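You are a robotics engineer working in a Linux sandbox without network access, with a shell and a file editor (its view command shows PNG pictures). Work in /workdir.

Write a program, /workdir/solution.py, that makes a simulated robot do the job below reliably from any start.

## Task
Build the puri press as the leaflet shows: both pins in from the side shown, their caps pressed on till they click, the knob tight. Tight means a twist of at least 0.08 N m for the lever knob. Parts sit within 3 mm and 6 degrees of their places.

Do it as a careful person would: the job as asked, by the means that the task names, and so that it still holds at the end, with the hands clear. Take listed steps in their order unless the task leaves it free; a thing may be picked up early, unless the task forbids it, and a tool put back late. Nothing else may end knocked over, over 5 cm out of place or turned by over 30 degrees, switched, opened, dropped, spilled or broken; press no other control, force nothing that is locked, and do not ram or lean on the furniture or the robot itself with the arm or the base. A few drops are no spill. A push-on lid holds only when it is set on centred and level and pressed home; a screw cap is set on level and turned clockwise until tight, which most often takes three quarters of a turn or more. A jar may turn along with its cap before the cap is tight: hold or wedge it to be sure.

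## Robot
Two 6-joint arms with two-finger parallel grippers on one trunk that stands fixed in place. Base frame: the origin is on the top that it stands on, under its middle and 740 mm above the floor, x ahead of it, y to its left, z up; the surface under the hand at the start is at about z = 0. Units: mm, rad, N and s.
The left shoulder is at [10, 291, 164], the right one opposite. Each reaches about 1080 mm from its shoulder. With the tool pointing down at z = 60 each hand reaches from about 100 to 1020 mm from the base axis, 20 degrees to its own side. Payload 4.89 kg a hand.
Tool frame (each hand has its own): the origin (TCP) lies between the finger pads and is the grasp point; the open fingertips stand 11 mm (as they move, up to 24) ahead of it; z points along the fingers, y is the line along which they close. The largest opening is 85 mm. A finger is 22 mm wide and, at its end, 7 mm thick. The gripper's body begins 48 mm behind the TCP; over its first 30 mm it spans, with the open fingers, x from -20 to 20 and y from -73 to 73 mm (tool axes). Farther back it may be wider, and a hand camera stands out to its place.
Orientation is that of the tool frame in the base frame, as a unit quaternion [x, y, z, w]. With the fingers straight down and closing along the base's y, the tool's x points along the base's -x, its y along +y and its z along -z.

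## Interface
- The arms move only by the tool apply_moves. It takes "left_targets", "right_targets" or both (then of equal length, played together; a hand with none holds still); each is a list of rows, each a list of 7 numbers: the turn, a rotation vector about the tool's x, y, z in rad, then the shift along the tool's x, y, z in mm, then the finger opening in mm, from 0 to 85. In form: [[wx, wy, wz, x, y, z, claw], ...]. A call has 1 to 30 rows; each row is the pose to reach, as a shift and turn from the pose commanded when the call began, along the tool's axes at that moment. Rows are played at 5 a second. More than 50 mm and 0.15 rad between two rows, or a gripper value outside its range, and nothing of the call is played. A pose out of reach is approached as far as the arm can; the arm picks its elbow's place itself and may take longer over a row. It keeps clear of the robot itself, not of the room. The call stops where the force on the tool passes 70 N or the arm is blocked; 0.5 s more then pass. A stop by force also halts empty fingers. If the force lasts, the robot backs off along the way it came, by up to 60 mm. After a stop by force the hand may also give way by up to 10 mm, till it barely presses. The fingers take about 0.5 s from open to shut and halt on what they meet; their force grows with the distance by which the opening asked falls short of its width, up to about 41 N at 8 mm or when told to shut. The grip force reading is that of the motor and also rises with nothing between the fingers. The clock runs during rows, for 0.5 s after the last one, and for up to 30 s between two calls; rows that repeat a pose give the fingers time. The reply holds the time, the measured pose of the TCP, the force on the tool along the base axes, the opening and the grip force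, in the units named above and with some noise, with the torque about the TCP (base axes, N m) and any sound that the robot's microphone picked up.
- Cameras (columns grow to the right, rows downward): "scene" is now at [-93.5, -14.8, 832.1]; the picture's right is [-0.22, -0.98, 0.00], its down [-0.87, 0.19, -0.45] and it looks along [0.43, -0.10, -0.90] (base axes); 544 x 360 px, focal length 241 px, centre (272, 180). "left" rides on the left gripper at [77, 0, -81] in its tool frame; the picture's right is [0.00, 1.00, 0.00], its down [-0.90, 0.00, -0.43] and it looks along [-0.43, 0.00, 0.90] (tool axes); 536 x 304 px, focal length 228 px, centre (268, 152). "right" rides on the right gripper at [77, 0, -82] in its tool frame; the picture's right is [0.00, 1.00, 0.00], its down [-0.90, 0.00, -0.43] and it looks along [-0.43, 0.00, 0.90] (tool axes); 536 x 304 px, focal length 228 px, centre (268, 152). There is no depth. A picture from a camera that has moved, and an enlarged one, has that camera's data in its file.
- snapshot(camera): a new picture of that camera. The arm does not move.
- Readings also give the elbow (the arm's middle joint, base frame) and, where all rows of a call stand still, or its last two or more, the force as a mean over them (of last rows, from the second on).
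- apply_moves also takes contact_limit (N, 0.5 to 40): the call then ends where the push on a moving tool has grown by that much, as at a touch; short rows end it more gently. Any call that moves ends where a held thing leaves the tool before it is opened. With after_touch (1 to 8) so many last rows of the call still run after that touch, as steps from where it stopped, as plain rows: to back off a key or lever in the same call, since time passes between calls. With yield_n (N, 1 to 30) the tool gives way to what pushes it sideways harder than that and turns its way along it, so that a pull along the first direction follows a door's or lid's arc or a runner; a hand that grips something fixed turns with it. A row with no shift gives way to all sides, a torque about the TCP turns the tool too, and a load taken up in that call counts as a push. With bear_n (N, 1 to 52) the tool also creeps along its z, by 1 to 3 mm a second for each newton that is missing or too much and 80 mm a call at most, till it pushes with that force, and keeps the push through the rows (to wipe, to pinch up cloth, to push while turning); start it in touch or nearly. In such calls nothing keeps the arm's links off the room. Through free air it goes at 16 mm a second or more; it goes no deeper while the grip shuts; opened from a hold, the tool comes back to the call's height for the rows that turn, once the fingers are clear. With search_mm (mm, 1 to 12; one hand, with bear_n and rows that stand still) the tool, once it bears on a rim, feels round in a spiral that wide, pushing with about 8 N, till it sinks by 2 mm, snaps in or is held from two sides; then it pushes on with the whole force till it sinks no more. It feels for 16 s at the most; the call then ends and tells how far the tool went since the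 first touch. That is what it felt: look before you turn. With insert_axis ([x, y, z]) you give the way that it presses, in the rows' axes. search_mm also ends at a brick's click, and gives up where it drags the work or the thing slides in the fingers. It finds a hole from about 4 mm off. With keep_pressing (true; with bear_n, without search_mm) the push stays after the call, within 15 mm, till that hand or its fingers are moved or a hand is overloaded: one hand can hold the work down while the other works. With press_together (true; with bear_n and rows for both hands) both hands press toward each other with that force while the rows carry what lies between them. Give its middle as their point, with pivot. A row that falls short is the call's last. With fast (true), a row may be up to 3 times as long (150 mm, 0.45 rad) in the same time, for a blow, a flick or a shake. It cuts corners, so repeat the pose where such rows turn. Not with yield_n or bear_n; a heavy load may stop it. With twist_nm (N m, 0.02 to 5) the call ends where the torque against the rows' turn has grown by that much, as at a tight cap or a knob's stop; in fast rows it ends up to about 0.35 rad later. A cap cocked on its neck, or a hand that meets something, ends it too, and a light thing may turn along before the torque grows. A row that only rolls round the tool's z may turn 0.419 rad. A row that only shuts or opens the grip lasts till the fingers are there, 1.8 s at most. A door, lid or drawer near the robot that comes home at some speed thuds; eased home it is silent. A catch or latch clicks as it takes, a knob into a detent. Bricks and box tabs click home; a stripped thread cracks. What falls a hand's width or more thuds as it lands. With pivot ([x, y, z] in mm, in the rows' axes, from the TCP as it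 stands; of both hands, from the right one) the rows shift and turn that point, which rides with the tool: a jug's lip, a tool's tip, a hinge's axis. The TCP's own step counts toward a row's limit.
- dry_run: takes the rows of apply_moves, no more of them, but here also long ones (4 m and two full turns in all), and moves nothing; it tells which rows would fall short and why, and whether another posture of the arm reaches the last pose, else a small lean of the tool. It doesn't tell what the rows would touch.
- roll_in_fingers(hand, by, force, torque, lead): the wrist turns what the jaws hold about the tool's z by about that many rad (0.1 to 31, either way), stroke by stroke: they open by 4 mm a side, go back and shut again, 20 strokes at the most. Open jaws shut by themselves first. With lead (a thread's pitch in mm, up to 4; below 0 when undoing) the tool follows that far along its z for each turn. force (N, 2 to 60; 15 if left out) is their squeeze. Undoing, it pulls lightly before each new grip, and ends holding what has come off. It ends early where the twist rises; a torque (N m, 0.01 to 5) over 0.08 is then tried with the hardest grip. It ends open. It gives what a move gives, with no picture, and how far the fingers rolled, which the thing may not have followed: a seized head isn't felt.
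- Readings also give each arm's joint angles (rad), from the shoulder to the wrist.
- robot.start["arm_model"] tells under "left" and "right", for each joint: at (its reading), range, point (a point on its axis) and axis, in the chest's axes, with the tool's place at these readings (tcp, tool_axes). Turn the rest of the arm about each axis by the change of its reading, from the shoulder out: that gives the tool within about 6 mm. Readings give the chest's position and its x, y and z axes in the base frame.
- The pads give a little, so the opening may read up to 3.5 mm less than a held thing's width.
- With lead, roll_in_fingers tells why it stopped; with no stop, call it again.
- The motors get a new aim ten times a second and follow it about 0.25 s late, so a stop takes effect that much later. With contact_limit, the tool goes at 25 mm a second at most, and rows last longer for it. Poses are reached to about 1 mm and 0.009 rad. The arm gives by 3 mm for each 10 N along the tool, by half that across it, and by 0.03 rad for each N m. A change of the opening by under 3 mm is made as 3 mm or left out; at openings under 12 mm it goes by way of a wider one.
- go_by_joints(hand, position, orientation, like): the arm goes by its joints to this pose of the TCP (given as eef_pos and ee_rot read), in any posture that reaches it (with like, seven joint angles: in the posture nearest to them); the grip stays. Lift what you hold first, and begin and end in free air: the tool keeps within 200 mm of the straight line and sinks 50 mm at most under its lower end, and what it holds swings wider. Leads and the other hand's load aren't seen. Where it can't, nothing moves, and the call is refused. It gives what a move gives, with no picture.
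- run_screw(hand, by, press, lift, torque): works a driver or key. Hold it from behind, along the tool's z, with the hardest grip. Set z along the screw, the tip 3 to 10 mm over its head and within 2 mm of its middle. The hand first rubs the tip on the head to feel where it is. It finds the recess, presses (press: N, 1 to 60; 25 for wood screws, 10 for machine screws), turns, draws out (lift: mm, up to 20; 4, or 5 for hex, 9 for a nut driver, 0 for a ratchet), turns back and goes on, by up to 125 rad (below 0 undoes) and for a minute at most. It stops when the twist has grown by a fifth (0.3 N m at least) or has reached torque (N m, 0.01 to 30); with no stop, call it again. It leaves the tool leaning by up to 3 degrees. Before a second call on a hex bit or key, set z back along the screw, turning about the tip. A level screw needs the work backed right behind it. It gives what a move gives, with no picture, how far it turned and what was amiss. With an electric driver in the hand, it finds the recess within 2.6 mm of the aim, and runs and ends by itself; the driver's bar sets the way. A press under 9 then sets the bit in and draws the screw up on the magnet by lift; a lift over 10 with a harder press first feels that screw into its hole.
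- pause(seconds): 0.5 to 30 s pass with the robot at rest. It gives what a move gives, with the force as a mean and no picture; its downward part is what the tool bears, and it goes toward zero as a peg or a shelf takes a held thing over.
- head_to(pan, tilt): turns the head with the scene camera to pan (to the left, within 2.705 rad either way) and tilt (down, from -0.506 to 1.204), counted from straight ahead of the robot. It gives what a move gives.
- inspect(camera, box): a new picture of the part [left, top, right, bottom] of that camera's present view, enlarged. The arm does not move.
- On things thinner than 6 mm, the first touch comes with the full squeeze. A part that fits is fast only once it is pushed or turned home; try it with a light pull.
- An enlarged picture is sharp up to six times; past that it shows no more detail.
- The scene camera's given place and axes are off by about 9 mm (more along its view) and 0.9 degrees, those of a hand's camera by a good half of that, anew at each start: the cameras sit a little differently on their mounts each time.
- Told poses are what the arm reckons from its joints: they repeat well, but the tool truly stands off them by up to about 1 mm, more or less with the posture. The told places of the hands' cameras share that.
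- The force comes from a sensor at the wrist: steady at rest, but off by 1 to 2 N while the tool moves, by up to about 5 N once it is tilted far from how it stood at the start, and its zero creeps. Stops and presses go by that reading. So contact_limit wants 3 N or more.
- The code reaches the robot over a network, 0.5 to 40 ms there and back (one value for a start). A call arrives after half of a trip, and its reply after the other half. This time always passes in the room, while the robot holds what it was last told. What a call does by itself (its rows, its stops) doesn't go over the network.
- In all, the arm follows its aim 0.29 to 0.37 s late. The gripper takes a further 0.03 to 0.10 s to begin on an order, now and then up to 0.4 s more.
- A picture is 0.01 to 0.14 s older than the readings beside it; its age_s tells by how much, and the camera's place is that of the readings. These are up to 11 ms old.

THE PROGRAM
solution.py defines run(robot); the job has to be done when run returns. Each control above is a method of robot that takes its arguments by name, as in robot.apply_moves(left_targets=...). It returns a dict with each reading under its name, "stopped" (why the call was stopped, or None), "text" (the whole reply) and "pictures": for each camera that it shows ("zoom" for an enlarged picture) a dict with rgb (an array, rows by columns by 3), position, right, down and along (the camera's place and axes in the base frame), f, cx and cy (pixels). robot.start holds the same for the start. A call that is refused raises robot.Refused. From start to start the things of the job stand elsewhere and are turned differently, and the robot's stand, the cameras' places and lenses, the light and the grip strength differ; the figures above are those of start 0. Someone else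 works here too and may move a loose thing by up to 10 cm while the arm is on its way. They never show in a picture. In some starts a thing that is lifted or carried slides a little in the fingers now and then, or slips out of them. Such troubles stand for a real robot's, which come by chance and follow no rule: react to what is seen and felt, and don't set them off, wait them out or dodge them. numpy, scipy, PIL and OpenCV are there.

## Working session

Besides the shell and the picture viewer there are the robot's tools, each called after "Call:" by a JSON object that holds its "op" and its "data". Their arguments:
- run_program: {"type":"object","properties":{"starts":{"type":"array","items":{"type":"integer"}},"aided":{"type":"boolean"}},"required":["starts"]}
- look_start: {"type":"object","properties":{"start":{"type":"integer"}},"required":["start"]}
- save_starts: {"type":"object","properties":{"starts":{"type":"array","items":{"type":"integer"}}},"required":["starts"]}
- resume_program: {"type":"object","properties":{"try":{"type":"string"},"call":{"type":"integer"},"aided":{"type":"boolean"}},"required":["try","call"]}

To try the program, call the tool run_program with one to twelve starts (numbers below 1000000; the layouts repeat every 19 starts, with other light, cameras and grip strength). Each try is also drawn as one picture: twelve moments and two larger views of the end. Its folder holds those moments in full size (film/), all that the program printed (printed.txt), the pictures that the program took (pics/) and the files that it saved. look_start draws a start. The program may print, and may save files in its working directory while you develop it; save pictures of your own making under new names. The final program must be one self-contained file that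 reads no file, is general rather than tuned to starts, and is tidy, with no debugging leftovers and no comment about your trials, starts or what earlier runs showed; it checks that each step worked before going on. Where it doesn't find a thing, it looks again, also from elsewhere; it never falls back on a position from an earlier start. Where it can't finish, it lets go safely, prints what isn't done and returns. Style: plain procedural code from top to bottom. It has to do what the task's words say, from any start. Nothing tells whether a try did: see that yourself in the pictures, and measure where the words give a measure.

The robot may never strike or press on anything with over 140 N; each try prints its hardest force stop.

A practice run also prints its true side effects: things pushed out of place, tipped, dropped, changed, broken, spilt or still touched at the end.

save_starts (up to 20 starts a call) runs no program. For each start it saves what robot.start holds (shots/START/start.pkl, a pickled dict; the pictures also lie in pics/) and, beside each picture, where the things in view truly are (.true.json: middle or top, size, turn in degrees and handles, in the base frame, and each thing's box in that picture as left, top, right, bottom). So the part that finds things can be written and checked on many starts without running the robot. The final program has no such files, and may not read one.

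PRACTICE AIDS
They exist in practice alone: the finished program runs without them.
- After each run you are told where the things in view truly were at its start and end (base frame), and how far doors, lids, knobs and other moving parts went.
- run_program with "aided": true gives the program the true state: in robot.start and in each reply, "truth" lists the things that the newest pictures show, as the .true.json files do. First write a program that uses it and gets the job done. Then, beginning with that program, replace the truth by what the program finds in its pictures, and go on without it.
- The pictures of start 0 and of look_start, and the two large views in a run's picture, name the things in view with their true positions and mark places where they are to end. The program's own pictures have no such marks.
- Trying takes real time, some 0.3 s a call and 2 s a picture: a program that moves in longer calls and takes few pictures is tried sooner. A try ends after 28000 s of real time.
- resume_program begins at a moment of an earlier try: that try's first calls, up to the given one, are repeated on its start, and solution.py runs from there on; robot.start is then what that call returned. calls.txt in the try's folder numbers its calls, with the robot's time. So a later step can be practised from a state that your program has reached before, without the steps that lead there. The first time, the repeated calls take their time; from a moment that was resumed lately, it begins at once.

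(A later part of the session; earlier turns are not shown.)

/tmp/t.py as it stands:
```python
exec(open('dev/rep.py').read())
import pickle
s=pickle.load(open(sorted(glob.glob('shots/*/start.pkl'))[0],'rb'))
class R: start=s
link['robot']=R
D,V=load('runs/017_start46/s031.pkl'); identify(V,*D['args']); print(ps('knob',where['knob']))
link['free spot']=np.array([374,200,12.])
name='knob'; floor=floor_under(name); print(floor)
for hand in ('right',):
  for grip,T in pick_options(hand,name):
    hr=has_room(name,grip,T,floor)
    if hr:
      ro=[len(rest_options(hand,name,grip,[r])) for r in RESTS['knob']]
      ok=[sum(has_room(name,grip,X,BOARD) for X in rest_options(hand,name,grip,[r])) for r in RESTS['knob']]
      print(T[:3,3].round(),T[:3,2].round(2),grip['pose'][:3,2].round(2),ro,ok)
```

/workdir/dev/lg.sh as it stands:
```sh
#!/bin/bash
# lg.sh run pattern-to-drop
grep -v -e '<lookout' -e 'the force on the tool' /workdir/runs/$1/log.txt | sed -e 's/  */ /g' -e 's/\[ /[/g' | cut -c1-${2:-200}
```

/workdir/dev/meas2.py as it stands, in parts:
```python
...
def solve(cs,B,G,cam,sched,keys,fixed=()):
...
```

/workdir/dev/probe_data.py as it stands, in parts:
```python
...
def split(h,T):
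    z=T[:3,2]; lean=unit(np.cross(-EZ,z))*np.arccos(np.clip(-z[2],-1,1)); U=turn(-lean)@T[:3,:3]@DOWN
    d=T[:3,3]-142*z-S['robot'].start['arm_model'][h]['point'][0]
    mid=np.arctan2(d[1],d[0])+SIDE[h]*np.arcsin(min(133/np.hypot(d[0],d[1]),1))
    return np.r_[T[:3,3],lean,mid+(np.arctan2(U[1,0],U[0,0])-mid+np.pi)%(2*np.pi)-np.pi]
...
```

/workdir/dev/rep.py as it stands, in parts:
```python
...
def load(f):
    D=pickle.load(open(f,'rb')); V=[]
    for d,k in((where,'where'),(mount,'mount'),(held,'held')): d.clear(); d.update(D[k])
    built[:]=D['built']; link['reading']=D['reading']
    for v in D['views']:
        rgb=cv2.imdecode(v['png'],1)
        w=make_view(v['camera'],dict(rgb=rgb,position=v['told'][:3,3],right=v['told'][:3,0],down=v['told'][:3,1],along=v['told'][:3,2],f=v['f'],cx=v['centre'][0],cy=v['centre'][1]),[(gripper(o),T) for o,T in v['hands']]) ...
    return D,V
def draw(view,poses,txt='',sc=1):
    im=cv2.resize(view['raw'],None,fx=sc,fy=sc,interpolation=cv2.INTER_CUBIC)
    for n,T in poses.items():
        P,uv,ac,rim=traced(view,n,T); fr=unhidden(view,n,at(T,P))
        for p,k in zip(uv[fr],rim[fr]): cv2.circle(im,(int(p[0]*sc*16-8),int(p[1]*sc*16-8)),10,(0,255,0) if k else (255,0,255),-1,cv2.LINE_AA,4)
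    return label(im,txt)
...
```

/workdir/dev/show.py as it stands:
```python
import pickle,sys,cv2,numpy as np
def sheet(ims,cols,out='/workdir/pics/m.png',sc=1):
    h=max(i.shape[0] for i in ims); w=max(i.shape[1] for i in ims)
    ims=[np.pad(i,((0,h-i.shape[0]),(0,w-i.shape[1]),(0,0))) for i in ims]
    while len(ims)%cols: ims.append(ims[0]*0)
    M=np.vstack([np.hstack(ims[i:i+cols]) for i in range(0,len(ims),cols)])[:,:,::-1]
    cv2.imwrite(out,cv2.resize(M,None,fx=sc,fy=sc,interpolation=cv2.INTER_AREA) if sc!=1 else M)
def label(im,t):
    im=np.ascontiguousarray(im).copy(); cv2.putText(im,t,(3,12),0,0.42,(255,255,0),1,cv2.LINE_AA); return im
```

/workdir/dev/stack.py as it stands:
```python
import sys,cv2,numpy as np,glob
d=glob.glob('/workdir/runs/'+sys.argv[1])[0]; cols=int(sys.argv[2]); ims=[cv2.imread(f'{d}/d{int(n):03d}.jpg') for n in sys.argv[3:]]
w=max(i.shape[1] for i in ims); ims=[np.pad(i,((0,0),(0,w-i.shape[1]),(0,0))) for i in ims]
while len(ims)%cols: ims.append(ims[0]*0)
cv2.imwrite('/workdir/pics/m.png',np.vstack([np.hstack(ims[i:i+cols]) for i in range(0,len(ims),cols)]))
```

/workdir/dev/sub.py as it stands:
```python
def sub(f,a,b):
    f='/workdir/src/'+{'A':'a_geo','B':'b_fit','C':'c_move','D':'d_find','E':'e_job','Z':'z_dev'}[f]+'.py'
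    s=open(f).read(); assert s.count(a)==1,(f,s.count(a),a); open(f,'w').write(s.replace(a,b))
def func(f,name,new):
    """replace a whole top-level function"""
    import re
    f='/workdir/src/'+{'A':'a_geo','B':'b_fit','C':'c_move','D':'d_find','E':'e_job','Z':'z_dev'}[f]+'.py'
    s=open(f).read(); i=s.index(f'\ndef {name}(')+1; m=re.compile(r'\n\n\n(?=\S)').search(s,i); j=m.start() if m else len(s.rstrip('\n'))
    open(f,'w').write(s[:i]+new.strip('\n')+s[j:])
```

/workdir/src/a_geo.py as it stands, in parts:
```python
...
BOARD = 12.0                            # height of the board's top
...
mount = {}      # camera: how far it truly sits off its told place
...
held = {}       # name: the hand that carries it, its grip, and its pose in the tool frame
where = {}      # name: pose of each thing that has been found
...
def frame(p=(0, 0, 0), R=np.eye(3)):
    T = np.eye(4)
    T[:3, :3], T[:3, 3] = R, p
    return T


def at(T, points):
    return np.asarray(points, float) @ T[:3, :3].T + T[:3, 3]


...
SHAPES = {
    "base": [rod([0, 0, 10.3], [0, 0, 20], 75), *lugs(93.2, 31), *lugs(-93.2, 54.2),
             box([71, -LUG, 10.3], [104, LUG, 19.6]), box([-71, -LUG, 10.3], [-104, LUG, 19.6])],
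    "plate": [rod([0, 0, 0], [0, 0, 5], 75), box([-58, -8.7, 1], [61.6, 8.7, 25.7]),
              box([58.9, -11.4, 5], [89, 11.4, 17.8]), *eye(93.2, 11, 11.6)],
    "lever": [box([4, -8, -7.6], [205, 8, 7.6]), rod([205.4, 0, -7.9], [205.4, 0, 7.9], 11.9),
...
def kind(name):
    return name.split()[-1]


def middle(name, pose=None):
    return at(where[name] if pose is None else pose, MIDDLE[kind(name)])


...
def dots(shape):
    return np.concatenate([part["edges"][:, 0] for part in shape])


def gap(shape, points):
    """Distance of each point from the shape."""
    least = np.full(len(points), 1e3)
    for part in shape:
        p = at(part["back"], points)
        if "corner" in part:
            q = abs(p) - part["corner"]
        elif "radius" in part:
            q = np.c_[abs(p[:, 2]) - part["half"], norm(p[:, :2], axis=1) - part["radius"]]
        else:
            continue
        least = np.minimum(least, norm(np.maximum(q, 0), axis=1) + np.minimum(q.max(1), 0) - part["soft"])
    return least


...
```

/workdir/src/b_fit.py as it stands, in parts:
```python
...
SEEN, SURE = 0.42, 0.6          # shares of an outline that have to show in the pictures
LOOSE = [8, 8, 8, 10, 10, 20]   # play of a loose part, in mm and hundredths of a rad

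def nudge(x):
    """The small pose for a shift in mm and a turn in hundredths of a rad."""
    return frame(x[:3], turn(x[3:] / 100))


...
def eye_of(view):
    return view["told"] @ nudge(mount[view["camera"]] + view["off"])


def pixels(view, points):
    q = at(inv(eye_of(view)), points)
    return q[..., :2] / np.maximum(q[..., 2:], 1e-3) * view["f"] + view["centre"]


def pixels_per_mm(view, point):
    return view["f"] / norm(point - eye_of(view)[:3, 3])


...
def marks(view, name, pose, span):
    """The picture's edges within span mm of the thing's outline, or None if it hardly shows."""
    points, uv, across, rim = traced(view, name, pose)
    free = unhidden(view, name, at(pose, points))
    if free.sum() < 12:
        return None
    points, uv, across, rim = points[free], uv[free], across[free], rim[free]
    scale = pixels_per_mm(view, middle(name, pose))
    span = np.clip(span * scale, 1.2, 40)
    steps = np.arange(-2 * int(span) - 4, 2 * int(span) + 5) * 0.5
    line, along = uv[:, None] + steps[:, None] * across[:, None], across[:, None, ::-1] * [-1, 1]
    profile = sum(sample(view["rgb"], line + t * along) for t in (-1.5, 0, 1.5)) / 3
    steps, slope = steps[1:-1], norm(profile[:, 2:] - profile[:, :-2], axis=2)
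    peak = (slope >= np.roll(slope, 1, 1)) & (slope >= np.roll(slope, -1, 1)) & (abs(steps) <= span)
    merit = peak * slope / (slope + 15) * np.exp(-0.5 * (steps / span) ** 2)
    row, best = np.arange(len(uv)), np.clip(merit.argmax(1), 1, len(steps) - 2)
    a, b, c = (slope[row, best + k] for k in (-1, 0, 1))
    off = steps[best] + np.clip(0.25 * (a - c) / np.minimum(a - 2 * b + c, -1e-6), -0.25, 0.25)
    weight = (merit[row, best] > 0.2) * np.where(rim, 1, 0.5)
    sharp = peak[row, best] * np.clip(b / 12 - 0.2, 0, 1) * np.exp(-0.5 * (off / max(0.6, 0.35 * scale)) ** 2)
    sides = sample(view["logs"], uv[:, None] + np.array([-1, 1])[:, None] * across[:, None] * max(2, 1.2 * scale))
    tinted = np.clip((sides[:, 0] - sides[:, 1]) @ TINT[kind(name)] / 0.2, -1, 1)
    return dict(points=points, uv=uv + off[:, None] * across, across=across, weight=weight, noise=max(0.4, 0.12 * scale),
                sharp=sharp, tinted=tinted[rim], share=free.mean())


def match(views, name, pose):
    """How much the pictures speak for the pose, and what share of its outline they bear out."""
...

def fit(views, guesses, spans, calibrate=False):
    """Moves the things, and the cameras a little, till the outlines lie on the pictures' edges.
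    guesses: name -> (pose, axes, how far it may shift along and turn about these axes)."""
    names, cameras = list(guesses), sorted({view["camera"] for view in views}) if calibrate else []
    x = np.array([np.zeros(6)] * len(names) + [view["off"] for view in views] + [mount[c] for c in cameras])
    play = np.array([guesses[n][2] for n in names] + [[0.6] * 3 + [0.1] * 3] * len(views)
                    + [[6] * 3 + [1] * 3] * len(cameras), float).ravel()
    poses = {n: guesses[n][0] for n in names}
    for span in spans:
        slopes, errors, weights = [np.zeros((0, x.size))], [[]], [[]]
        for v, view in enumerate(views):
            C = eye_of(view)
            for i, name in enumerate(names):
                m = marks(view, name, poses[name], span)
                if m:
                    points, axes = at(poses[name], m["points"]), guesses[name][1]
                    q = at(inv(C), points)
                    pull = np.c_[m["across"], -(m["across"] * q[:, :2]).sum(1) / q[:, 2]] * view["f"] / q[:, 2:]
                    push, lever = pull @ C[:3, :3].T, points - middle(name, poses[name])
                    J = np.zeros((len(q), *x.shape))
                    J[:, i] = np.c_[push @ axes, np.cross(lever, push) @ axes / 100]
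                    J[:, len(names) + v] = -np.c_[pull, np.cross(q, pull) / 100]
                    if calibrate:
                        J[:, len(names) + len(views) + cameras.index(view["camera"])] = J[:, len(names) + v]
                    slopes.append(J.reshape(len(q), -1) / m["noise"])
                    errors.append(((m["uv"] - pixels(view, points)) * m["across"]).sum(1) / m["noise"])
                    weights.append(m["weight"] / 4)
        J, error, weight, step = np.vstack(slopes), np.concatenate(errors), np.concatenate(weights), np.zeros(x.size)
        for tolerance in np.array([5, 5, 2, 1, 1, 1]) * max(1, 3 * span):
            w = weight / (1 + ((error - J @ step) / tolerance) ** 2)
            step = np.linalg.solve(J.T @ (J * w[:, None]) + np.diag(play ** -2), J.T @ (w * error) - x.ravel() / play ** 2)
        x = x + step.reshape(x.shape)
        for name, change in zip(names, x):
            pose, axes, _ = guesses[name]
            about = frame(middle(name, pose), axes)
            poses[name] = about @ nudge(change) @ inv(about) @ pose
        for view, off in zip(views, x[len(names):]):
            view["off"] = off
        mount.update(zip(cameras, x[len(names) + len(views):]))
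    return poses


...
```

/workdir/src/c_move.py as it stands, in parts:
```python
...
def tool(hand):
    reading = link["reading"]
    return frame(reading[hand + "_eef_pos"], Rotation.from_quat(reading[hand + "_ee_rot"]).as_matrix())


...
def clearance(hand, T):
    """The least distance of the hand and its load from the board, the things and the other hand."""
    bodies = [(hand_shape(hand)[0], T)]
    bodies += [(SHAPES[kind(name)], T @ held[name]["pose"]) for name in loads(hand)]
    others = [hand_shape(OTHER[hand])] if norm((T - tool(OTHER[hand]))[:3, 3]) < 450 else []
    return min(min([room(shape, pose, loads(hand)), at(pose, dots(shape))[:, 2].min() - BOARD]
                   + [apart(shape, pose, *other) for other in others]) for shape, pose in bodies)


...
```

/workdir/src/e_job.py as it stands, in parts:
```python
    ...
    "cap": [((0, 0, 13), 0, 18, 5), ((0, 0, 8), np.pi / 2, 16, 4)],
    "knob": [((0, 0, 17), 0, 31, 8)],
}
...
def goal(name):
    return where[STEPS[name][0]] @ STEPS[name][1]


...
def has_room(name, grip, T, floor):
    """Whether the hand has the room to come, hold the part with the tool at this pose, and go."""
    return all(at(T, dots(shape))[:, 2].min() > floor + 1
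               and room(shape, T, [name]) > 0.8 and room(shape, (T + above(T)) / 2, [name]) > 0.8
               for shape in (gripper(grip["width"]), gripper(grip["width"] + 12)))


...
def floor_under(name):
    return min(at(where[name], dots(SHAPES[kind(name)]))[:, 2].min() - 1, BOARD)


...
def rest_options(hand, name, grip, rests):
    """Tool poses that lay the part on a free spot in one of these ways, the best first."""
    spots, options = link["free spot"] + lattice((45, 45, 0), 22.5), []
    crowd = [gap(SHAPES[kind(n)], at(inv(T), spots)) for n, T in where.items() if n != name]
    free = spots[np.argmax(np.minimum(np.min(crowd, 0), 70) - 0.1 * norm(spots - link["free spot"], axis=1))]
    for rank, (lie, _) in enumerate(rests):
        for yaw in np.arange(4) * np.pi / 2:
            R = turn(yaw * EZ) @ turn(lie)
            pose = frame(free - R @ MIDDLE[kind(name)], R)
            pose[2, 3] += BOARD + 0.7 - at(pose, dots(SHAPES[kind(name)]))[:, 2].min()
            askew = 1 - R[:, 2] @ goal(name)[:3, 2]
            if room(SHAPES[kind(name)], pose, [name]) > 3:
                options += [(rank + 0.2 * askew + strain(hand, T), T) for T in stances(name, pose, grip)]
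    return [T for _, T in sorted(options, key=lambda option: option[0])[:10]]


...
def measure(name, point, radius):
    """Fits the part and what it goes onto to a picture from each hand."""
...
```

```bash
cd /workdir; cat > /tmp/e.py <<'E'
exec(open('dev/sub.py').read())
sub('A','''def gap(shape, points):''','''def lowest(shape, T):
    return min(at(T, part["edges"][:, 0])[:, 2].min() - part["soft"] for part in shape)


def gap(shape, points):''')
sub('C','''at(pose, dots(shape))[:, 2].min() - BOARD]''','''lowest(shape, pose) - BOARD]''')
sub('E','''    return all(at(T, dots(shape))[:, 2].min() > floor + 1
''','''    return all(lowest(shape, T) > floor + 0.5
''')
sub('E','''min(at(where[name], dots(SHAPES[kind(name)]))[:, 2].min() - 1, BOARD)''','''min(lowest(SHAPES[kind(name)], where[name]), BOARD)''')
sub('E','''BOARD + 0.7 - at(pose, dots(SHAPES[kind(name)]))[:, 2].min()''','''BOARD - lowest(SHAPES[kind(name)], pose)''')
sub('E','''    "knob": [((0, 0, 17), 0, 31, 8)],''','''    "knob": [((0, 0, 17), 0, 31, 8), ((0, 0, 18), 0, 31, 4)],''')
E
python /tmp/e.py; python /tmp/t.py | awk '!/\[0, 0, 0, 10\]/' | head -30;  python /tmp/t.py | head -2
```

```text
[ 537.8 -268.2   11.5] z[ 0.02 -0.01 -1.  ] yaw3.1
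-1.717493822975623
[ 529. -269.   26.] [ 0.57  0.06 -0.82] [0.56 0.   0.83] [0, 10, 0, 10] [0, 2, 0, 10]
[ 529. -267.   26.] [ 0.56 -0.11 -0.82] [0.56 0.   0.83] [0, 10, 0, 10] [0, 2, 0, 10]
[ 530. -272.   26.] [ 0.52  0.23 -0.82] [0.56 0.   0.83] [0, 10, 0, 10] [0, 2, 0, 10]
[ 531. -274.   26.] [ 0.42  0.37 -0.83] [0.56 0.   0.83] [0, 10, 0, 10] [0, 2, 0, 10]
[ 534. -275.   26.] [ 0.28  0.48 -0.83] [0.56 0.   0.83] [0, 10, 0, 10] [0, 2, 0, 10]
[ 536. -276.   26.] [ 0.12  0.54 -0.84] [0.56 0.   0.83] [0, 10, 0, 10] [0, 2, 0, 10]
[ 539. -276.   26.] [-0.06  0.54 -0.84] [0.56 0.   0.83] [0, 10, 0, 10] [0, 2, 0, 10]
[ 541. -276.   26.] [-0.22  0.49 -0.84] [0.56 0.   0.83] [0, 10, 0, 10] [0, 2, 0, 10]
[ 543. -274.   26.] [-0.37  0.39 -0.84] [0.56 0.   0.83] [0, 10, 0, 10] [0, 2, 0, 10]
[ 545. -272.   26.] [-0.47  0.26 -0.84] [0.56 0.   0.83] [0, 10, 0, 10] [0, 2, 0, 10]
[ 546. -270.   26.] [-0.53  0.09 -0.84] [0.56 0.   0.83] [0, 10, 0, 10] [0, 2, 0, 10]
[ 546. -267.   26.] [-0.53 -0.08 -0.84] [0.56 0.   0.83] [0, 10, 0, 10] [0, 2, 0, 10]
[ 548. -270.   24.] [-0.68  0.12 -0.72] [-0.71  0.    0.71] [0, 10, 4, 10] [0, 3, 0, 10]
[ 547. -273.   24.] [-0.61  0.33 -0.72] [-0.71  0.    0.71] [0, 10, 4, 10] [0, 3, 0, 10]
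[ 527. -269.   28.] [ 0.57  0.06 -0.82] [0.56 0.   0.83] [0, 10, 0, 10] [0, 2, 0, 10]
[ 548. -267.   24.] [-0.69 -0.1  -0.72] [-0.71  0.    0.71] [0, 10, 4, 10] [0, 3, 0, 10]
[ 527. -266.   28.] [ 0.56 -0.11 -0.82] [0.56 0.   0.83] [0, 10, 0, 10] [0, 2, 0, 10]
[ 528. -273.   28.] [ 0.52  0.23 -0.82] [0.56 0.   0.83] [0, 10, 0, 10] [0, 2, 0, 10]
[ 545. -276.   24.] [-0.47  0.51 -0.72] [-0.71  0.    0.71] [0, 10, 4, 10] [0, 3, 0, 10]
[ 530. -275.   28.] [ 0.42  0.37 -0.83] [0.56 0.   0.83] [0, 10, 0, 10] [0, 2, 0, 10]
[ 532. -277.   28.] [ 0.28  0.48 -0.83] [0.56 0.   0.83] [0, 10, 0, 10] [0, 2, 0, 10]
[ 536. -278.   28.] [ 0.12  0.54 -0.84] [0.56 0.   0.83] [0, 10, 0, 10] [0, 2, 0, 10]
[ 542. -278.   24.] [-0.29  0.63 -0.72] [-0.71  0.    0.71] [0, 10, 4, 10] [0, 3, 0, 10]
[ 539. -279.   28.] [-0.06  0.54 -0.84] [0.56 0.   0.83] [0, 10, 0, 10] [0, 2, 0, 10]
[ 542. -278.   28.] [-0.22  0.49 -0.84] [0.56 0.   0.83] [0, 10, 0, 10] [0, 2, 0, 10]
[ 545. -276.   29.] [-0.37  0.39 -0.84] [0.56 0.   0.83] [0, 10, 0, 10] [0, 2, 0, 10]
[ 547. -273.   29.] [-0.47  0.26 -0.84] [0.56 0.   0.83] [0, 10, 0, 10] [0, 2, 0, 10]
[ 527. -269.   24.] [ 0.71  0.08 -0.69] [0.71 0.   0.71] [0, 10, 4, 10] [0, 4, 2, 8]
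[ 537.8 -268.2   11.5] z[ 0.02 -0.01 -1.  ] yaw3.1
-1.717493822975623Traceback (most recent call last):
  File "/tmp/t.py", line 15, in <module>
    print(T[:3,3].round(),T[:3,2].round(2),grip['pose'][:3,2].round(2),ro,ok)
    ~~~~~^^^^^^^^^^^^^^^^^^^^^^^^^^^^^^^^^^^^^^^^^^^^^^^^^^^^^^^^^^^^^^^^^^^^
BrokenPipeError: [Errno 32] Broken pipe
```

```bash
cd /workdir; python dev/stack.py 017_start59 1 9 11 12; dev/lg.sh 017_start46 250 | grep -E "pin|PIN|feel left" | cut -c1-230 | head -40
```

```text
 far pin [236.1 143.1 24.8] z[-0.01 1. 0.01] yaw90.3 0.67
 near pin [235.7 247.4 24.8] z[0.01 1. 0.01] yaw89.5 0.63
 119.1 194 <feel left short 0.6 F[-0.4 0.3 0.9]
 141.5 236 <feel left short 3.2 F[-0.5 0.1 -4. ]
 144.7 243 build FAR PIN 0
 161.9 285 <identify far pin True [236. 143.7 25.6] z[-0. 1. -0.01] yaw-90.2 sh [0.74 0.77] d006
 166.8 292 <identify far pin True [236.1 143.5 25.4] z[0. 1. -0.01] yaw-90.2 sh [0.7 0.76 0.74] d007
 171.5 297 <feel left short 0.6 F[0. 0.4 1. ]
 174.9 303 line_up far pin
 181.8 315 <measure far pin rel [0.37 -48.22 5.48] rot [-0.01 -0.01 1. ] base [331.42 0.23 11.08] -0.07 sh [0.44 0.59 0.61 0.69] off 0.39 inhand [-0.69 -0.23 0.41] 0.006 d008
 188.2 325 <measure far pin rel [0.76 -0.25 58.73] rot [0.02 0. 1. ] base [331.32 -0.25 11.54] 0.24 sh [0.48 0.58 0.72 0.84] off 0.44 inhand [-0.73 0.08 0.62] 0.006 d009
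 196.9 337 <feel left short 0.2 F[-0.1 0.9 0.4]
 201.9 343 check far pin
 201.9 346 <measure far pin rel [-0.15 0.95 5.31] rot [-0.01 0. 1. ] base [331.21 0.22 11.4 ] -0.00 sh [0.66 0.64 0.69 0.74] off 0.64 d010
 257.1 429 <feel left short 4.9 F[-0.1 1.7 0.9]
 331.7 548 build NEAR PIN 0
 348.0 568 <identify near pin True [235.2 247.7 25.6] z[-0.01 1. -0.01] yaw-88.2 sh [0.75 0.8 ] d021
 353.0 576 <identify near pin True [235.2 247.6 25.7] z[-0.02 1. -0.01] yaw-88.0 sh [0.74 0.8 0.81] d022
 357.7 581 <feel left short 0.2 F[-0.6 -0.3 0.5]
 361.1 586 line_up near pin
 368.5 601 <measure near pin rel [-0.33 -48.81 3.84] rot [-0.01 -0. 1. ] base [331.56 -0.25 10.98] -0.72 sh [0.48 0.7 0.79 0.74] off 0.56 inhand [-0.74 -0.59 0.09] 0.002 d023
 375.7 611 <measure near pin rel [-0.27 -0. 59.18] rot [-0. -0.01 1. ] base [331.54 -0.22 11.85] -0.82 sh [0.41 0.59 0.73 0.89] off 0.57 inhand [-0.37 -0.79 -0.36] 0.008 d024
 383.5 620 <feel left short 0.4 F[-0.9 0.1 -0.3]
 389.6 625 check near pin
 389.6 628 <measure near pin rel [0.15 0.7 5.56] rot [0. -0. 1.] base [331.45 0.14 11.53] -0.83 sh [0.72 0.63 0.77 0.71] off 0.39 d025
 440.7 690 <feel left short 5.3 F[0.3 1.9 0.5]
 far pin [425.1 10.4 42. ] z[-0. 1. 0.] yaw-90.3 0.25
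 near pin [238.9 11.8 65.3] z[0.01 1. 0.01] yaw-143.8 0.30
 far pin [425.1 10.4 42. ] z[-0. 1. 0.] yaw-90.3 0.24
 near pin [238.9 11.8 65.3] z[0.01 1. 0.01] yaw-143.8 0.35
 far pin [425.1 10.4 42. ] z[-0. 1. 0.] yaw-90.3 0.28
 near pin [238.9 11.8 65.3] z[0.01 1. 0.01] yaw-143.8 0.28
 far pin [425.1 10.4 42. ] z[-0. 1. 0.] yaw-90.3 0.25
 near pin [238.9 11.8 65.3] z[0.01 1. 0.01] yaw-143.8 0.27
 far pin [425.1 10.4 42. ] z[-0. 1. 0.] yaw-90.3 0.21
 near pin [238.9 11.8 65.3] z[0.01 1. 0.01] yaw-143.8 0.30
 far pin [425.1 10.4 42. ] z[-0. 1. 0.] yaw-90.3 0.27
 near pin [238.9 11.8 65.3] z[0.01 1. 0.01] yaw-143.8 0.27
 far pin [425.1 10.4 42. ] z[-0. 1. 0.] yaw-90.3 0.28
 near pin [238.9 11.8 65.3] z[0.01 1. 0.01] yaw-143.8 0.28
```

View /workdir/pics/m.png

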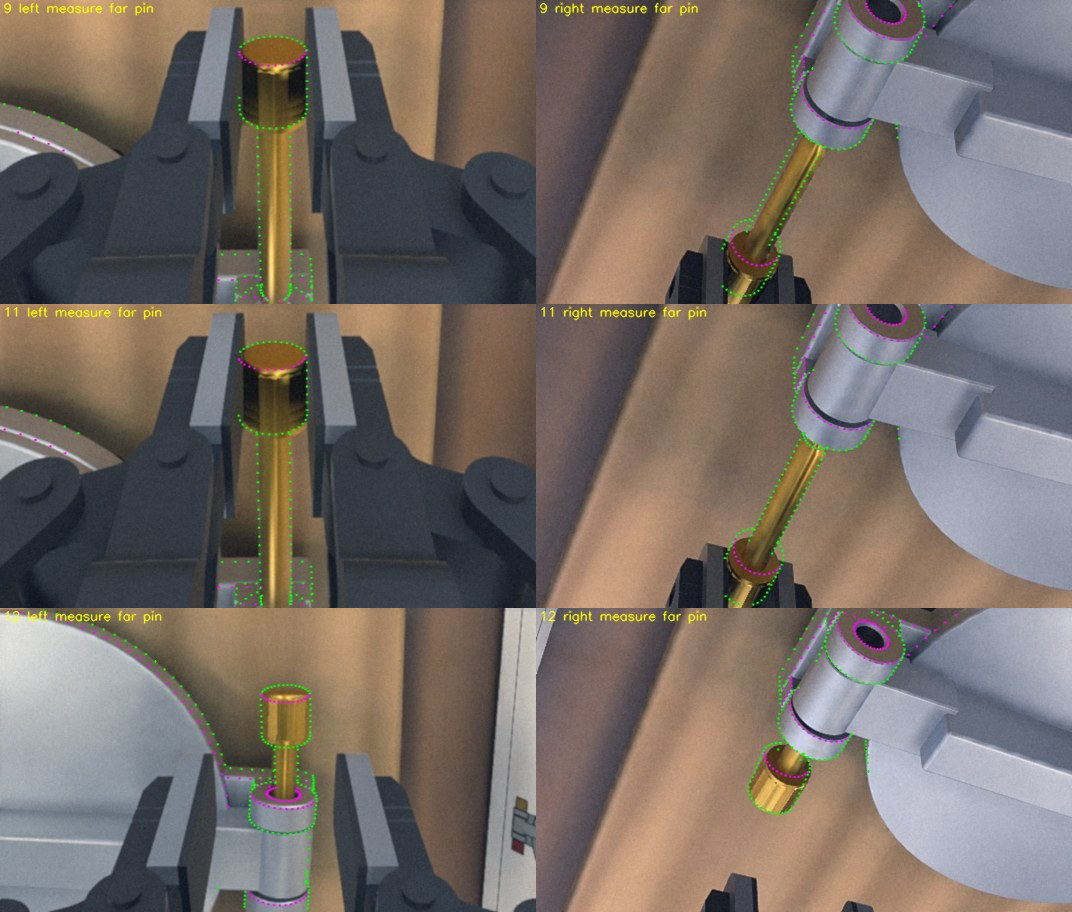

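```bash
cd /workdir; f=$(ls shots/*/pics/*.true.json | head -1); head -c 1200 $f; echo; ls runs/017_start59/pics | head; ls runs/017_start59/pics | wc -l; du -sh runs; df -h . | tail -1
```

```text
{"time_s": 0.0, "things": [{"name": "press plate", "centre": [375.0, 150.0, 25.0], "size": [150.0, 178.0, 26.0], "yaw": 82.0, "tilt": 0, "foot_top_z": [12.0, 38.0], "box": [264, 0, 350, 31]}, {"name": "press lever", "centre": [343.0, -205.0, 33.0], "size": [24.0, 227.0, 30.0], "yaw": -90.0, "tilt": 0, "foot_top_z": [18.0, 48.0], "box": [69, 0, 93, 24]}, {"name": "hinge pin", "centre": [237.0, 193.0, 26.0], "size": [16.0, 16.0, 70.0], "yaw": -85.0, "tilt": 90, "foot_top_z": [18.0, 34.0]}, {"name": "hinge pin", "centre": [237.0, 89.0, 26.0], "size": [16.0, 16.0, 70.0], "yaw": -85.0, "tilt": 90, "foot_top_z": [18.0, 34.0]}, {"name": "lever knob", "centre": [361.0, -325.0, 28.0], "size": [32.0, 32.0, 32.0], "yaw": 124.0, "tilt": 0, "foot_top_z": [12.0, 44.0]}, {"name": "puri press leaflet", "centre": [599.0, -74.0, 133.0], "size": [420.0, 193.0, 265.0], "yaw": -90.0, "tilt": 0, "foot_top_z": [0.0, 265.0], "box": [0, 54, 315, 229]}, {"name": "press base", "centre": [332.0, -50.0, 45.0], "size": [150.0, 208.0, 65.0], "yaw": -90.0, "tilt": 0, "foot_top_z": [12.0, 77.0], "box": [158, 0, 195, 10]}, {"name": "small bamboo board", "centre": [340.0, -50.0, 13.0], "size": [600.0, 270.0, 26.0], 
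000_left.json
000_left.png
000_right.json
000_right.png
000_scene.json
000_scene.png
009_scene.json
009_scene.png
010_zoom.json
010_zoom.png
124
701M	runs
/dev/vda        252G  2.2G   80G   3% /
```

```bash
cd /workdir; cat dev/t24.py | head -40; cat > dev/t25.py <<'E'
exec(open('dev/rep.py').read())
import os
def cases():
    for d in sorted(glob.glob('runs/01[2-9]_*')+glob.glob('runs/0[2-9]*')):
        if d.startswith('runs/016'): continue
        ref=None
        for f in sorted(glob.glob(d+'/s[0-9]*.pkl')):
            D=pickle.load(open(f,'rb'))
            if D['call']!='measure' or D['args'][0] not in D['held']: ref=None; continue
            n=D['args'][0]
            if ref is None: ref=D['held'][n]['pose'].copy()
            yield f,n,ref
def one(f,n,ref):
    global look
    D,V=load(f); held[n]['pose']=ref.copy(); where[n]=tool(held[n]['hand'])@ref
    it=iter(V); look=lambda *a: next(it)
    try: measure(*D['args'])
    except Setback as e: return None
    T=inv(goal(n))@where[n]; tip=[0,0,-54] if kind(n)=='pin' else [0,0,0]
    return (held[n]['pose']-ref)[:3,3], at(held[n]['pose'],tip)-at(ref,tip), T[:3,3], [match([v],n,where[n])[1] for v in V]
if __name__=='__main__':
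    kinds=sys.argv[1].split(','); out={}
    for f,n,ref in cases():
        if kind(n) in kinds:
            r=one(f,n,ref)
            print(f[5:],n, *( [np.array(x) for x in r] if r else ['FAIL']))
            if r: out.setdefault(kind(n),[]).append(np.r_[r[0],r[1]])
    for k,v in out.items(): print(k,len(v),'median abs',np.median(np.abs(v),0),'p90',np.percentile(np.abs(v),90,axis=0),'mean',np.mean(v,0))
E
time python dev/t25.py pin
```

```text
exec(open('/workdir/dev/rep.py').read())
for f in ['015_start44/s028']:
    D,V=load(f'/workdir/runs/{f}.pkl'); overview=lambda v:V; t=time.time(); take_stock(0); print(f,round(time.time()-t),'s')
    for n,T in where.items():
        if kind(n) in ROUND and n not in built: print('   ',n,ps(n,T),round(match(V,n,T)[1],2))
for f in ['015_start44/s029','015_start44/s034','014_start35/s026','014_start35/s027','015_start59/s012']:
    D,V=load(f'/workdir/runs/{f}.pkl'); n=D['args'][0]; t=time.time()
    print(f,identify(V,*D['args']),ps(n,where[n]),round(time.time()-t,1))
for k in (13,14,23):
    D,V=load(f'/workdir/runs/015_start24/s{k:03d}.pkl'); it=iter(V); look=lambda *a:next(it); n=D['args'][0]; t=time.time(); measure(*D['args'])
    H,G=held[n]['pose'],held[n]['grip']['pose']; print(k,middle(n,H)-middle(n,G),rotvec((H@inv(G))[:3,:3])[1],round(time.time()-t,1))
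for f in sorted(glob.glob('/workdir/runs/015_start41/s*.pkl')):
    D=pickle.load(open(f,'rb'))
    if D['call']=='measure' and kind(D['args'][0]) in ROUND:
        D,V=load(f); it=iter(V); look=lambda *a:next(it); n=D['args'][0]; measure(*D['args']); print(n,n in held,round(match(V,n,where[n])[1],2),[round(m['share'],2) for m in (marks(v,n,where[n],.8) for v in V) if m],end='; ')
014_start27/s010.pkl far pin [-0.26  0.68  0.  ] [-0.26  0.05  0.17] [  0.48 -51.77   3.9 ] [0.81 0.74]
014_start27/s011.pkl far pin [-0.63  0.27  0.63] [-0.63  0.26 -0.24] [-0.69  1.07 59.44] [0.76 0.77]
014_start35/s008.pkl far pin [-0.55  0.38 -0.  ] [-0.55  0.   -0.23] [  1.93 -49.15   4.25] [0.73 0.71]
014_start35/s009.pkl far pin [0.02 0.41 0.27] [ 0.03  0.33 -0.52] [-0.29  0.48 60.13] [0.75 0.69]
014_start35/s023.pkl near pin [0.11 0.26 0.1 ] [0.11 0.24 0.4 ] [ -0.03 -48.5    6.32] [0.82 0.7 ]
014_start35/s024.pkl near pin [-0.15  0.33  0.15] [-0.15  0.2   0.26] [ 0.88  0.14 58.92] [0.79 0.82]
015_start24/s008.pkl far pin [-0.22 -0.12  0.22] [-0.22  0.    0.33] [ -0.03 -48.81   4.9 ] [0.76 0.75]
015_start24/s009.pkl far pin [-0.58 -0.17  0.62] [-0.58  0.07  0.42] [-0.01  0.68 58.82] [0.8  0.81]
015_start38/s008.pkl far pin [-0.4  -0.6  -0.03] [-0.4  -0.18 -0.02] [ -0.34 -49.21   4.42] [0.69 0.74]
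015_start38/s009.pkl far pin [-0.7  -0.56  0.3 ] [-0.7  -0.22  0.16] [ 0.15  0.23 59.06] [0.68 0.8 ]
015_start38/s024.pkl near pin [-0.43 -1.09 -0.51] [-0.42 -0.64 -0.3 ] [ -1.24 -50.36   5.21] [0.78 0.72]
015_start38/s025.pkl near pin [-0.21 -0.96 -0.54] [-0.21 -0.43  0.03] [ 0.32  0.24 59.24] [0.66 0.84]
015_start41/s008.pkl far pin [-0.85 -0.25  0.37] [-0.84  0.21 -0.08] [  0.66 -49.49   4.89] [0.64 0.74]
015_start41/s009.pkl far pin [-0.71 -0.03  0.48] [-0.71  0.18 -0.08] [-0.02  0.51 59.22] [0.76 0.81]
015_start41/s023.pkl near pin [-1.06 -0.35  0.54] [-1.06  0.22  0.33] [ -0.31 -49.86   4.68] [0.77 0.74]
015_start41/s024.pkl near pin [-0.83 -0.69  0.65] [-0.76 -0.43  3.37] [ 0.72 -0.26 59.28] [0.8  0.83]
015_start41/s025.pkl near pin [-1.17 -0.43  1.13] [-1.13 -0.    3.14] [-0.03  0.86 58.69] [0.76 0.62]
015_start44/s008.pkl far pin [-0.72  0.43  0.12] [-0.7   0.06  0.06] [  0.91 -49.92   4.  ] [0.69 0.71]
015_start44/s009.pkl far pin [-0.52  0.49 -0.38] [-0.52  0.25 -0.36] [ 0.2  -0.21 58.91] [0.73 0.82]
015_start44/s025.pkl near pin [ 0.12  0.47 -0.1 ] [0.13 0.27 0.55] [  0.96 -48.57   4.74] [0.86 0.74]
015_start44/s026.pkl near pin [ 0.21  0.28 -0.14] [0.22 0.   0.48] [ 0.3   0.   59.35] [0.83 0.85]
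015_start46/s011.pkl far pin [-1.49 -0.43  0.99] [-1.5   0.02  1.06] [ -0.69 -48.31   4.04] [0.69 0.75]
015_start46/s012.pkl far pin [-1.95 -0.32  2.11] [-1.74  0.27  1.13] [ 0.64  0.79 59.2 ] [0.67 0.57]
015_start46/s026.pkl near pin [-0.82 -0.62 -0.06] [-0.81 -0.11 -0.1 ] [ -0.5  -50.29   4.21] [0.82 0.73]
015_start46/s027.pkl near pin [-1.1  -0.58  0.11] [-1.05 -0.32  2.43] [ 0.23  0.41 59.11] [0.76 0.84]
015_start46/s028.pkl near pin [-2.28 -0.53  2.38] [-2.27 -0.15  3.1 ] [ 0.54  1.68 58.88] [0.81 0.59]
015_start59/s008.pkl far pin [-0.88 -0.16  0.71] [-0.92 -0.06  0.88] [  0.95 -49.18   4.65] [0.61 0.46]
015_start59/s009.pkl far pin [-2.22 -0.39  2.67] [-1.87 -0.1   1.06] [-0.31  2.22 58.53] [0.59 0.54]
017_start46/s008.pkl far pin [-0.6  -0.24 -0.27] [-0.6   0.13  0.05] [  0.38 -48.13   5.4 ] [0.61 0.68]
017_start46/s009.pkl far pin [-0.66  0.14  0.  ] [-0.66 -0.01  0.29] [ 0.78 -0.22 58.74] [0.74 0.82]
017_start46/s023.pkl near pin [-1.67 -0.57 -0.11] [-1.67 -0.29 -0.09] [ -0.35 -48.89   3.81] [0.79 0.73]
017_start46/s024.pkl near pin [-1.19 -0.65 -0.61] [-1.28 -0.16 -0.13] [-0.29 -0.   59.21] [0.73 0.89]
017_start59/s008.pkl far pin [-1.4  -0.5   1.58] [-1.27 -0.09  0.95] [ -0.79 -49.8    3.72] [0.66 0.63]
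017_start59/s009.pkl far pin [-1.86  0.15  2.27] [-1.55 -0.27  0.83] [ 1.59  0.9  59.81] [0.65 0.28]
017_start59/s010.pkl far pin [-1.32 -0.57  1.94] [-1.04 -0.22  0.6 ] [-0.97 -1.1  59.15] [0.61 0.57]
017_start59/s011.pkl far pin [-1.57 -0.33  2.04] [-1.21  0.02  0.38] [ 0.88 -1.   60.45] [0.58 0.52]
pin 36 median abs [0.71 0.42 0.43 0.71 0.18 0.34] p90 [1.76 0.66 2.07 1.61 0.32 1.78] mean [-0.85 -0.19  0.54 -0.8  -0.02  0.56]
real	0m31.731s
user	0m31.684s
sys	0m0.140s
```

```bash
cd /workdir; cp src/b_fit.py /tmp/b_old.py; cat > /tmp/e.py <<'E'
exec(open('dev/sub.py').read())
sub('B','''    return dict(points=points, uv=uv + off[:, None] * across, across=across, weight=weight, noise=max(0.4, 0.12 * scale),
                sharp=sharp, tinted=tinted[rim], share=free.mean())''','''    return dict(points=points, uv=uv + off[:, None] * across, across=across, rim=rim, weight=weight, scale=scale,
                sharp=sharp, tinted=tinted[rim], share=free.mean())''')
func('B','fit','''
def fit(views, guesses, spans, calibrate=False):
    """Moves the things, and the cameras a little, till the outlines lie on the pictures' edges.
    guesses: name -> (pose, axes, how far it may shift along and turn about these axes).
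    With the light a thing looks a little fatter or thinner; that is allowed for in each picture."""
    names, cameras = list(guesses), sorted({view["camera"] for view in views}) if calibrate else []
    x = np.array([np.zeros(6)] * len(names) + [view["off"] for view in views] + [mount[c] for c in cameras])
    play = np.array([guesses[n][2] for n in names] + [[0.6] * 3 + [0.1] * 3] * len(views)
                    + [[6] * 3 + [1] * 3] * len(cameras), float).ravel()
    play = np.r_[play, np.full(len(views) * len(names), SWELL)]
    poses = {n: guesses[n][0] for n in names}
    for span in spans:
        slopes, errors, weights = [np.zeros((0, len(play)))], [[]], [[]]
        for v, view in enumerate(views):
            C = eye_of(view)
            for i, name in enumerate(names):
                m = marks(view, name, poses[name], span)
                if m:
                    points, axes = at(poses[name], m["points"]), guesses[name][1]
                    q, noise = at(inv(C), points), max(0.4, 0.12 * m["scale"])
                    pull = np.c_[m["across"], -(m["across"] * q[:, :2]).sum(1) / q[:, 2]] * view["f"] / q[:, 2:]
                    push, lever = pull @ C[:3, :3].T, points - middle(name, poses[name])
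                    J, swell = np.zeros((len(q), *x.shape)), np.zeros((len(q), len(views), len(names)))
                    J[:, i] = np.c_[push @ axes, np.cross(lever, push) @ axes / 100]
                    J[:, len(names) + v] = -np.c_[pull, np.cross(q, pull) / 100]
                    if calibrate:
                        J[:, len(names) + len(views) + cameras.index(view["camera"])] = J[:, len(names) + v]
                    swell[:, v, i] = m["rim"] * m["scale"]
                    slopes.append(np.c_[J.reshape(len(q), -1), swell.reshape(len(q), -1)] / noise)
                    errors.append(((m["uv"] - pixels(view, points)) * m["across"]).sum(1) / noise)
                    weights.append(m["weight"] / 4)
        J, error, weight = np.vstack(slopes), np.concatenate(errors), np.concatenate(weights)
        step, so_far = np.zeros(len(play)), np.pad(x.ravel(), (0, len(play) - x.size))
        for tolerance in np.array([5, 5, 2, 1, 1, 1]) * max(1, 3 * span):
            w = weight / (1 + ((error - J @ step) / tolerance) ** 2)
            step = np.linalg.solve(J.T @ (J * w[:, None]) + np.diag(play ** -2), J.T @ (w * error) - so_far / play ** 2)
        x = x + step[:x.size].reshape(x.shape)
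        for name, change in zip(names, x):
            pose, axes, _ = guesses[name]
            about = frame(middle(name, pose), axes)
            poses[name] = about @ nudge(change) @ inv(about) @ pose
        for view, off in zip(views, x[len(names):]):
            view["off"] = off
        mount.update(zip(cameras, x[len(names) + len(views):]))
    return poses
''')
sub('B','''LOOSE = [''','''SWELL = 0.2
LOOSE = [''')
E
python /tmp/e.py; python dev/t25.py pin | tail -22
```

```text
015_start41/s024.pkl near pin [-1.13 -0.61  1.5 ] [-1.11 -0.66  2.75] [ 1.14  0.28 59.88] [0.69 0.86]
015_start41/s025.pkl near pin [-1.48 -0.44  1.18] [-1.45 -0.17  3.01] [ 0.15  1.   58.7 ] [0.75 0.62]
015_start44/s008.pkl far pin [-0.43  0.35  0.23] [-0.44 -0.06  0.26] [  1.   -50.12   4.  ] [0.69 0.71]
015_start44/s009.pkl far pin [-0.32  0.41  0.17] [-0.35  0.13  0.34] [ 0.19 -0.37 59.19] [0.7  0.81]
015_start44/s025.pkl near pin [ 0.2   0.49 -0.05] [0.2  0.3  0.61] [  0.96 -48.62   4.77] [0.86 0.74]
015_start44/s026.pkl near pin [ 0.22  0.3  -0.09] [0.23 0.06 0.56] [ 0.31 -0.01 59.33] [0.83 0.86]
015_start46/s011.pkl far pin [-1.4  -0.47  0.96] [-1.42 -0.03  1.05] [ -0.32 -48.91   3.66] [0.7  0.75]
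015_start46/s012.pkl far pin [-1.46 -0.25  1.32] [-1.32  0.25  0.64] [ 0.74  0.21 59.48] [0.62 0.73]
015_start46/s026.pkl near pin [-0.89 -0.65 -0.12] [-0.89 -0.14 -0.16] [ -0.51 -50.25   4.18] [0.82 0.73]
015_start46/s027.pkl near pin [-0.97 -0.41  0.51] [-0.94 -0.38  2.3 ] [ 0.46  0.55 59.47] [0.71 0.86]
015_start46/s028.pkl near pin [-0.95 -0.29  0.27] [-0.95 -0.99  0.16] [ 0.75 -0.06 60.05] [0.57 0.75]
015_start59/s008.pkl far pin [-0.17  0.01 -0.12] [-0.21 -0.32  0.09] [  1.28 -50.12   5.03] [0.59 0.7 ]
015_start59/s009.pkl far pin [-1.01 -0.39  1.55] [-0.89 -0.19  0.95] [ 0.05  0.73 59.03] [0.53 0.63]
017_start46/s008.pkl far pin [-0.36 -0.3  -0.09] [-0.36 -0.04  0.23] [  0.51 -48.38   5.41] [0.62 0.68]
017_start46/s009.pkl far pin [ 0.63  0.18 -1.07] [ 0.64  0.77 -1.74] [ 1.26 -1.57 59.63] [0.46 0.57]
017_start46/s023.pkl near pin [-1.51 -0.54 -0.05] [-1.49 -0.34 -0.14] [ -0.39 -49.06   3.78] [0.79 0.72]
017_start46/s024.pkl near pin [-1.28 -0.63 -0.52] [-1.35 -0.2  -0.18] [-0.26  0.03 59.25] [0.73 0.88]
017_start59/s008.pkl far pin [-0.38 -0.3   1.14] [-0.41 -0.41  1.3 ] [ -0.25 -50.72   4.14] [0.57 0.75]
017_start59/s009.pkl far pin [-0.69 -0.2   1.78] [-0.6  -0.25  1.34] [ 1.25 -0.29 60.53] [0.56 0.55]
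017_start59/s010.pkl far pin [-0.29 -0.59  0.88] [-0.15 -0.24  0.21] [-0.62 -2.5  59.94] [0.6  0.71]
017_start59/s011.pkl far pin [-1.01 -0.35  1.81] [-0.72 -0.08  0.41] [ 1.18 -1.42 60.34] [0.54 0.52]
pin 36 median abs [0.44 0.37 0.51 0.45 0.2  0.36] p90 [1.34 0.64 1.41 1.33 0.51 1.54] mean [-0.5  -0.19  0.43 -0.48 -0.09  0.47]
```

```bash
cd /workdir; cat > /tmp/t.py <<'E'
import sys; sys.argv=['x']
src=open('dev/t25.py').read().split("if __name__")[0]; exec(src)
ims=[]
for f,n,ref in cases():
    if f in ('runs/017_start59/s009.pkl','runs/015_start41/s024.pkl'):
        D,V=load(f); held[n]['pose']=ref.copy(); where[n]=tool(held[n]['hand'])@ref
        print(mount)
        for v in V: ims.append(draw(v,{n:where[n],'base':where['base']},f,sc=1.7))
cv2.imwrite('pics/m.png',np.vstack([np.hstack(ims[:2]),np.hstack(ims[2:])])[:,:,::-1])
E
python /tmp/t.py
```

```text
{'scene': array([ -4.99,   4.72, -12.67,  -0.3 ,   1.66,   1.69]), 'right': array([ 3.62, -2.76, -4.9 , -0.3 ,  0.69,  0.04]), 'left': array([-1.54, -0.19,  0.48, -0.29, -0.4 , -0.52])}
{'scene': array([-8.03, -7.47, -3.58,  1.25,  0.68,  1.72]), 'right': array([-0.11,  7.13, -0.54,  0.12,  0.78,  0.15]), 'left': array([ 0.93,  0.37,  3.14, -0.38,  0.25,  0.01])}
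```

View /workdir/pics/m.png

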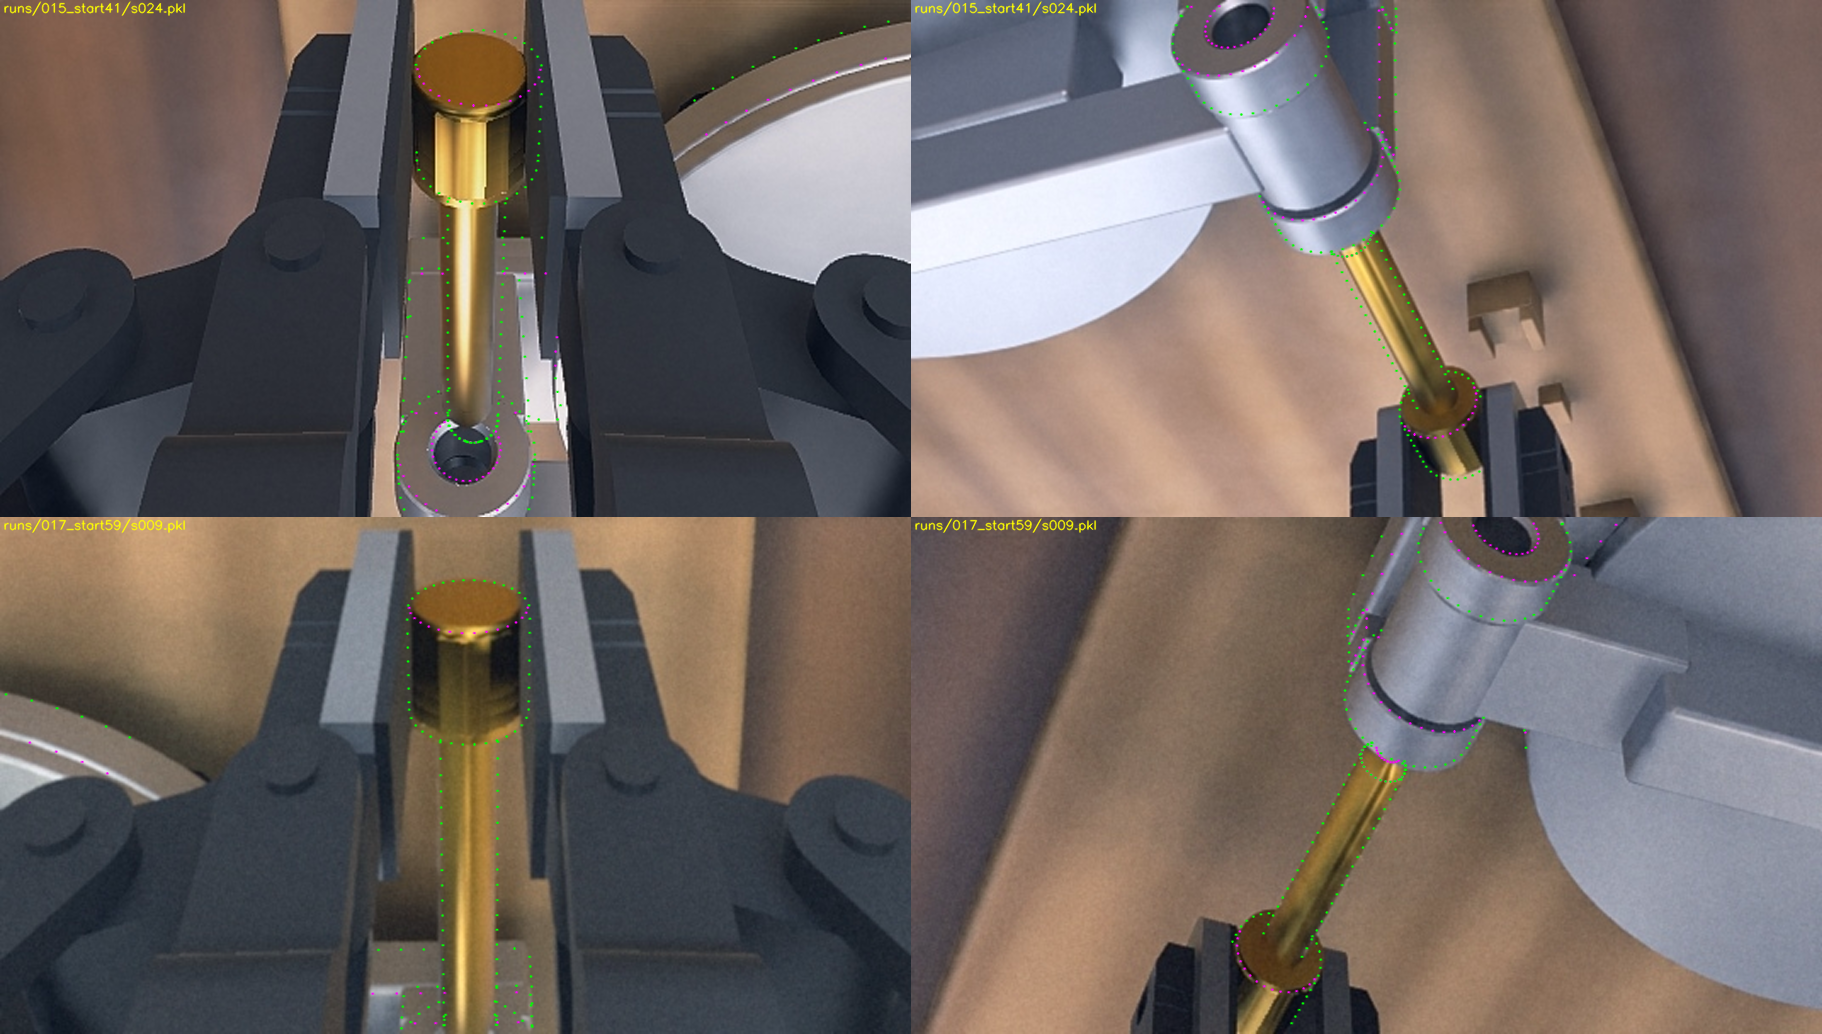

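```bash
cd /workdir; cat > /tmp/t.py <<'E'
import sys; sys.argv=['x']
src=open('dev/t25.py').read().split("if __name__")[0]; exec(src)
ims=[]
for f,n,ref in cases():
    if f[5:-4] in ('015_start41/s023','015_start41/s024','015_start46/s026','015_start46/s027','015_start46/s028','017_start46/s024'):
        D,V=load(f); held[n]['pose']=ref.copy(); where[n]=tool(held[n]['hand'])@ref
        v=V[0]; c=pixels(v,at(where[n],[0,0,-50])); k=pixels_per_mm(v,at(where[n],[0,0,-50]))
        sc=14/k; im=draw(v,{n:where[n]},'',sc=sc); x,y=(c*sc).astype(int); im=np.pad(im,((200,200),(200,200),(0,0)))
        ims.append(label(np.ascontiguousarray(im[y:y+330,x+70:x+330]),f[5:-4]))
cv2.imwrite('pics/m.png',np.hstack(ims)[:,:,::-1])
E
python /tmp/t.py
```

```text
(no output)
```

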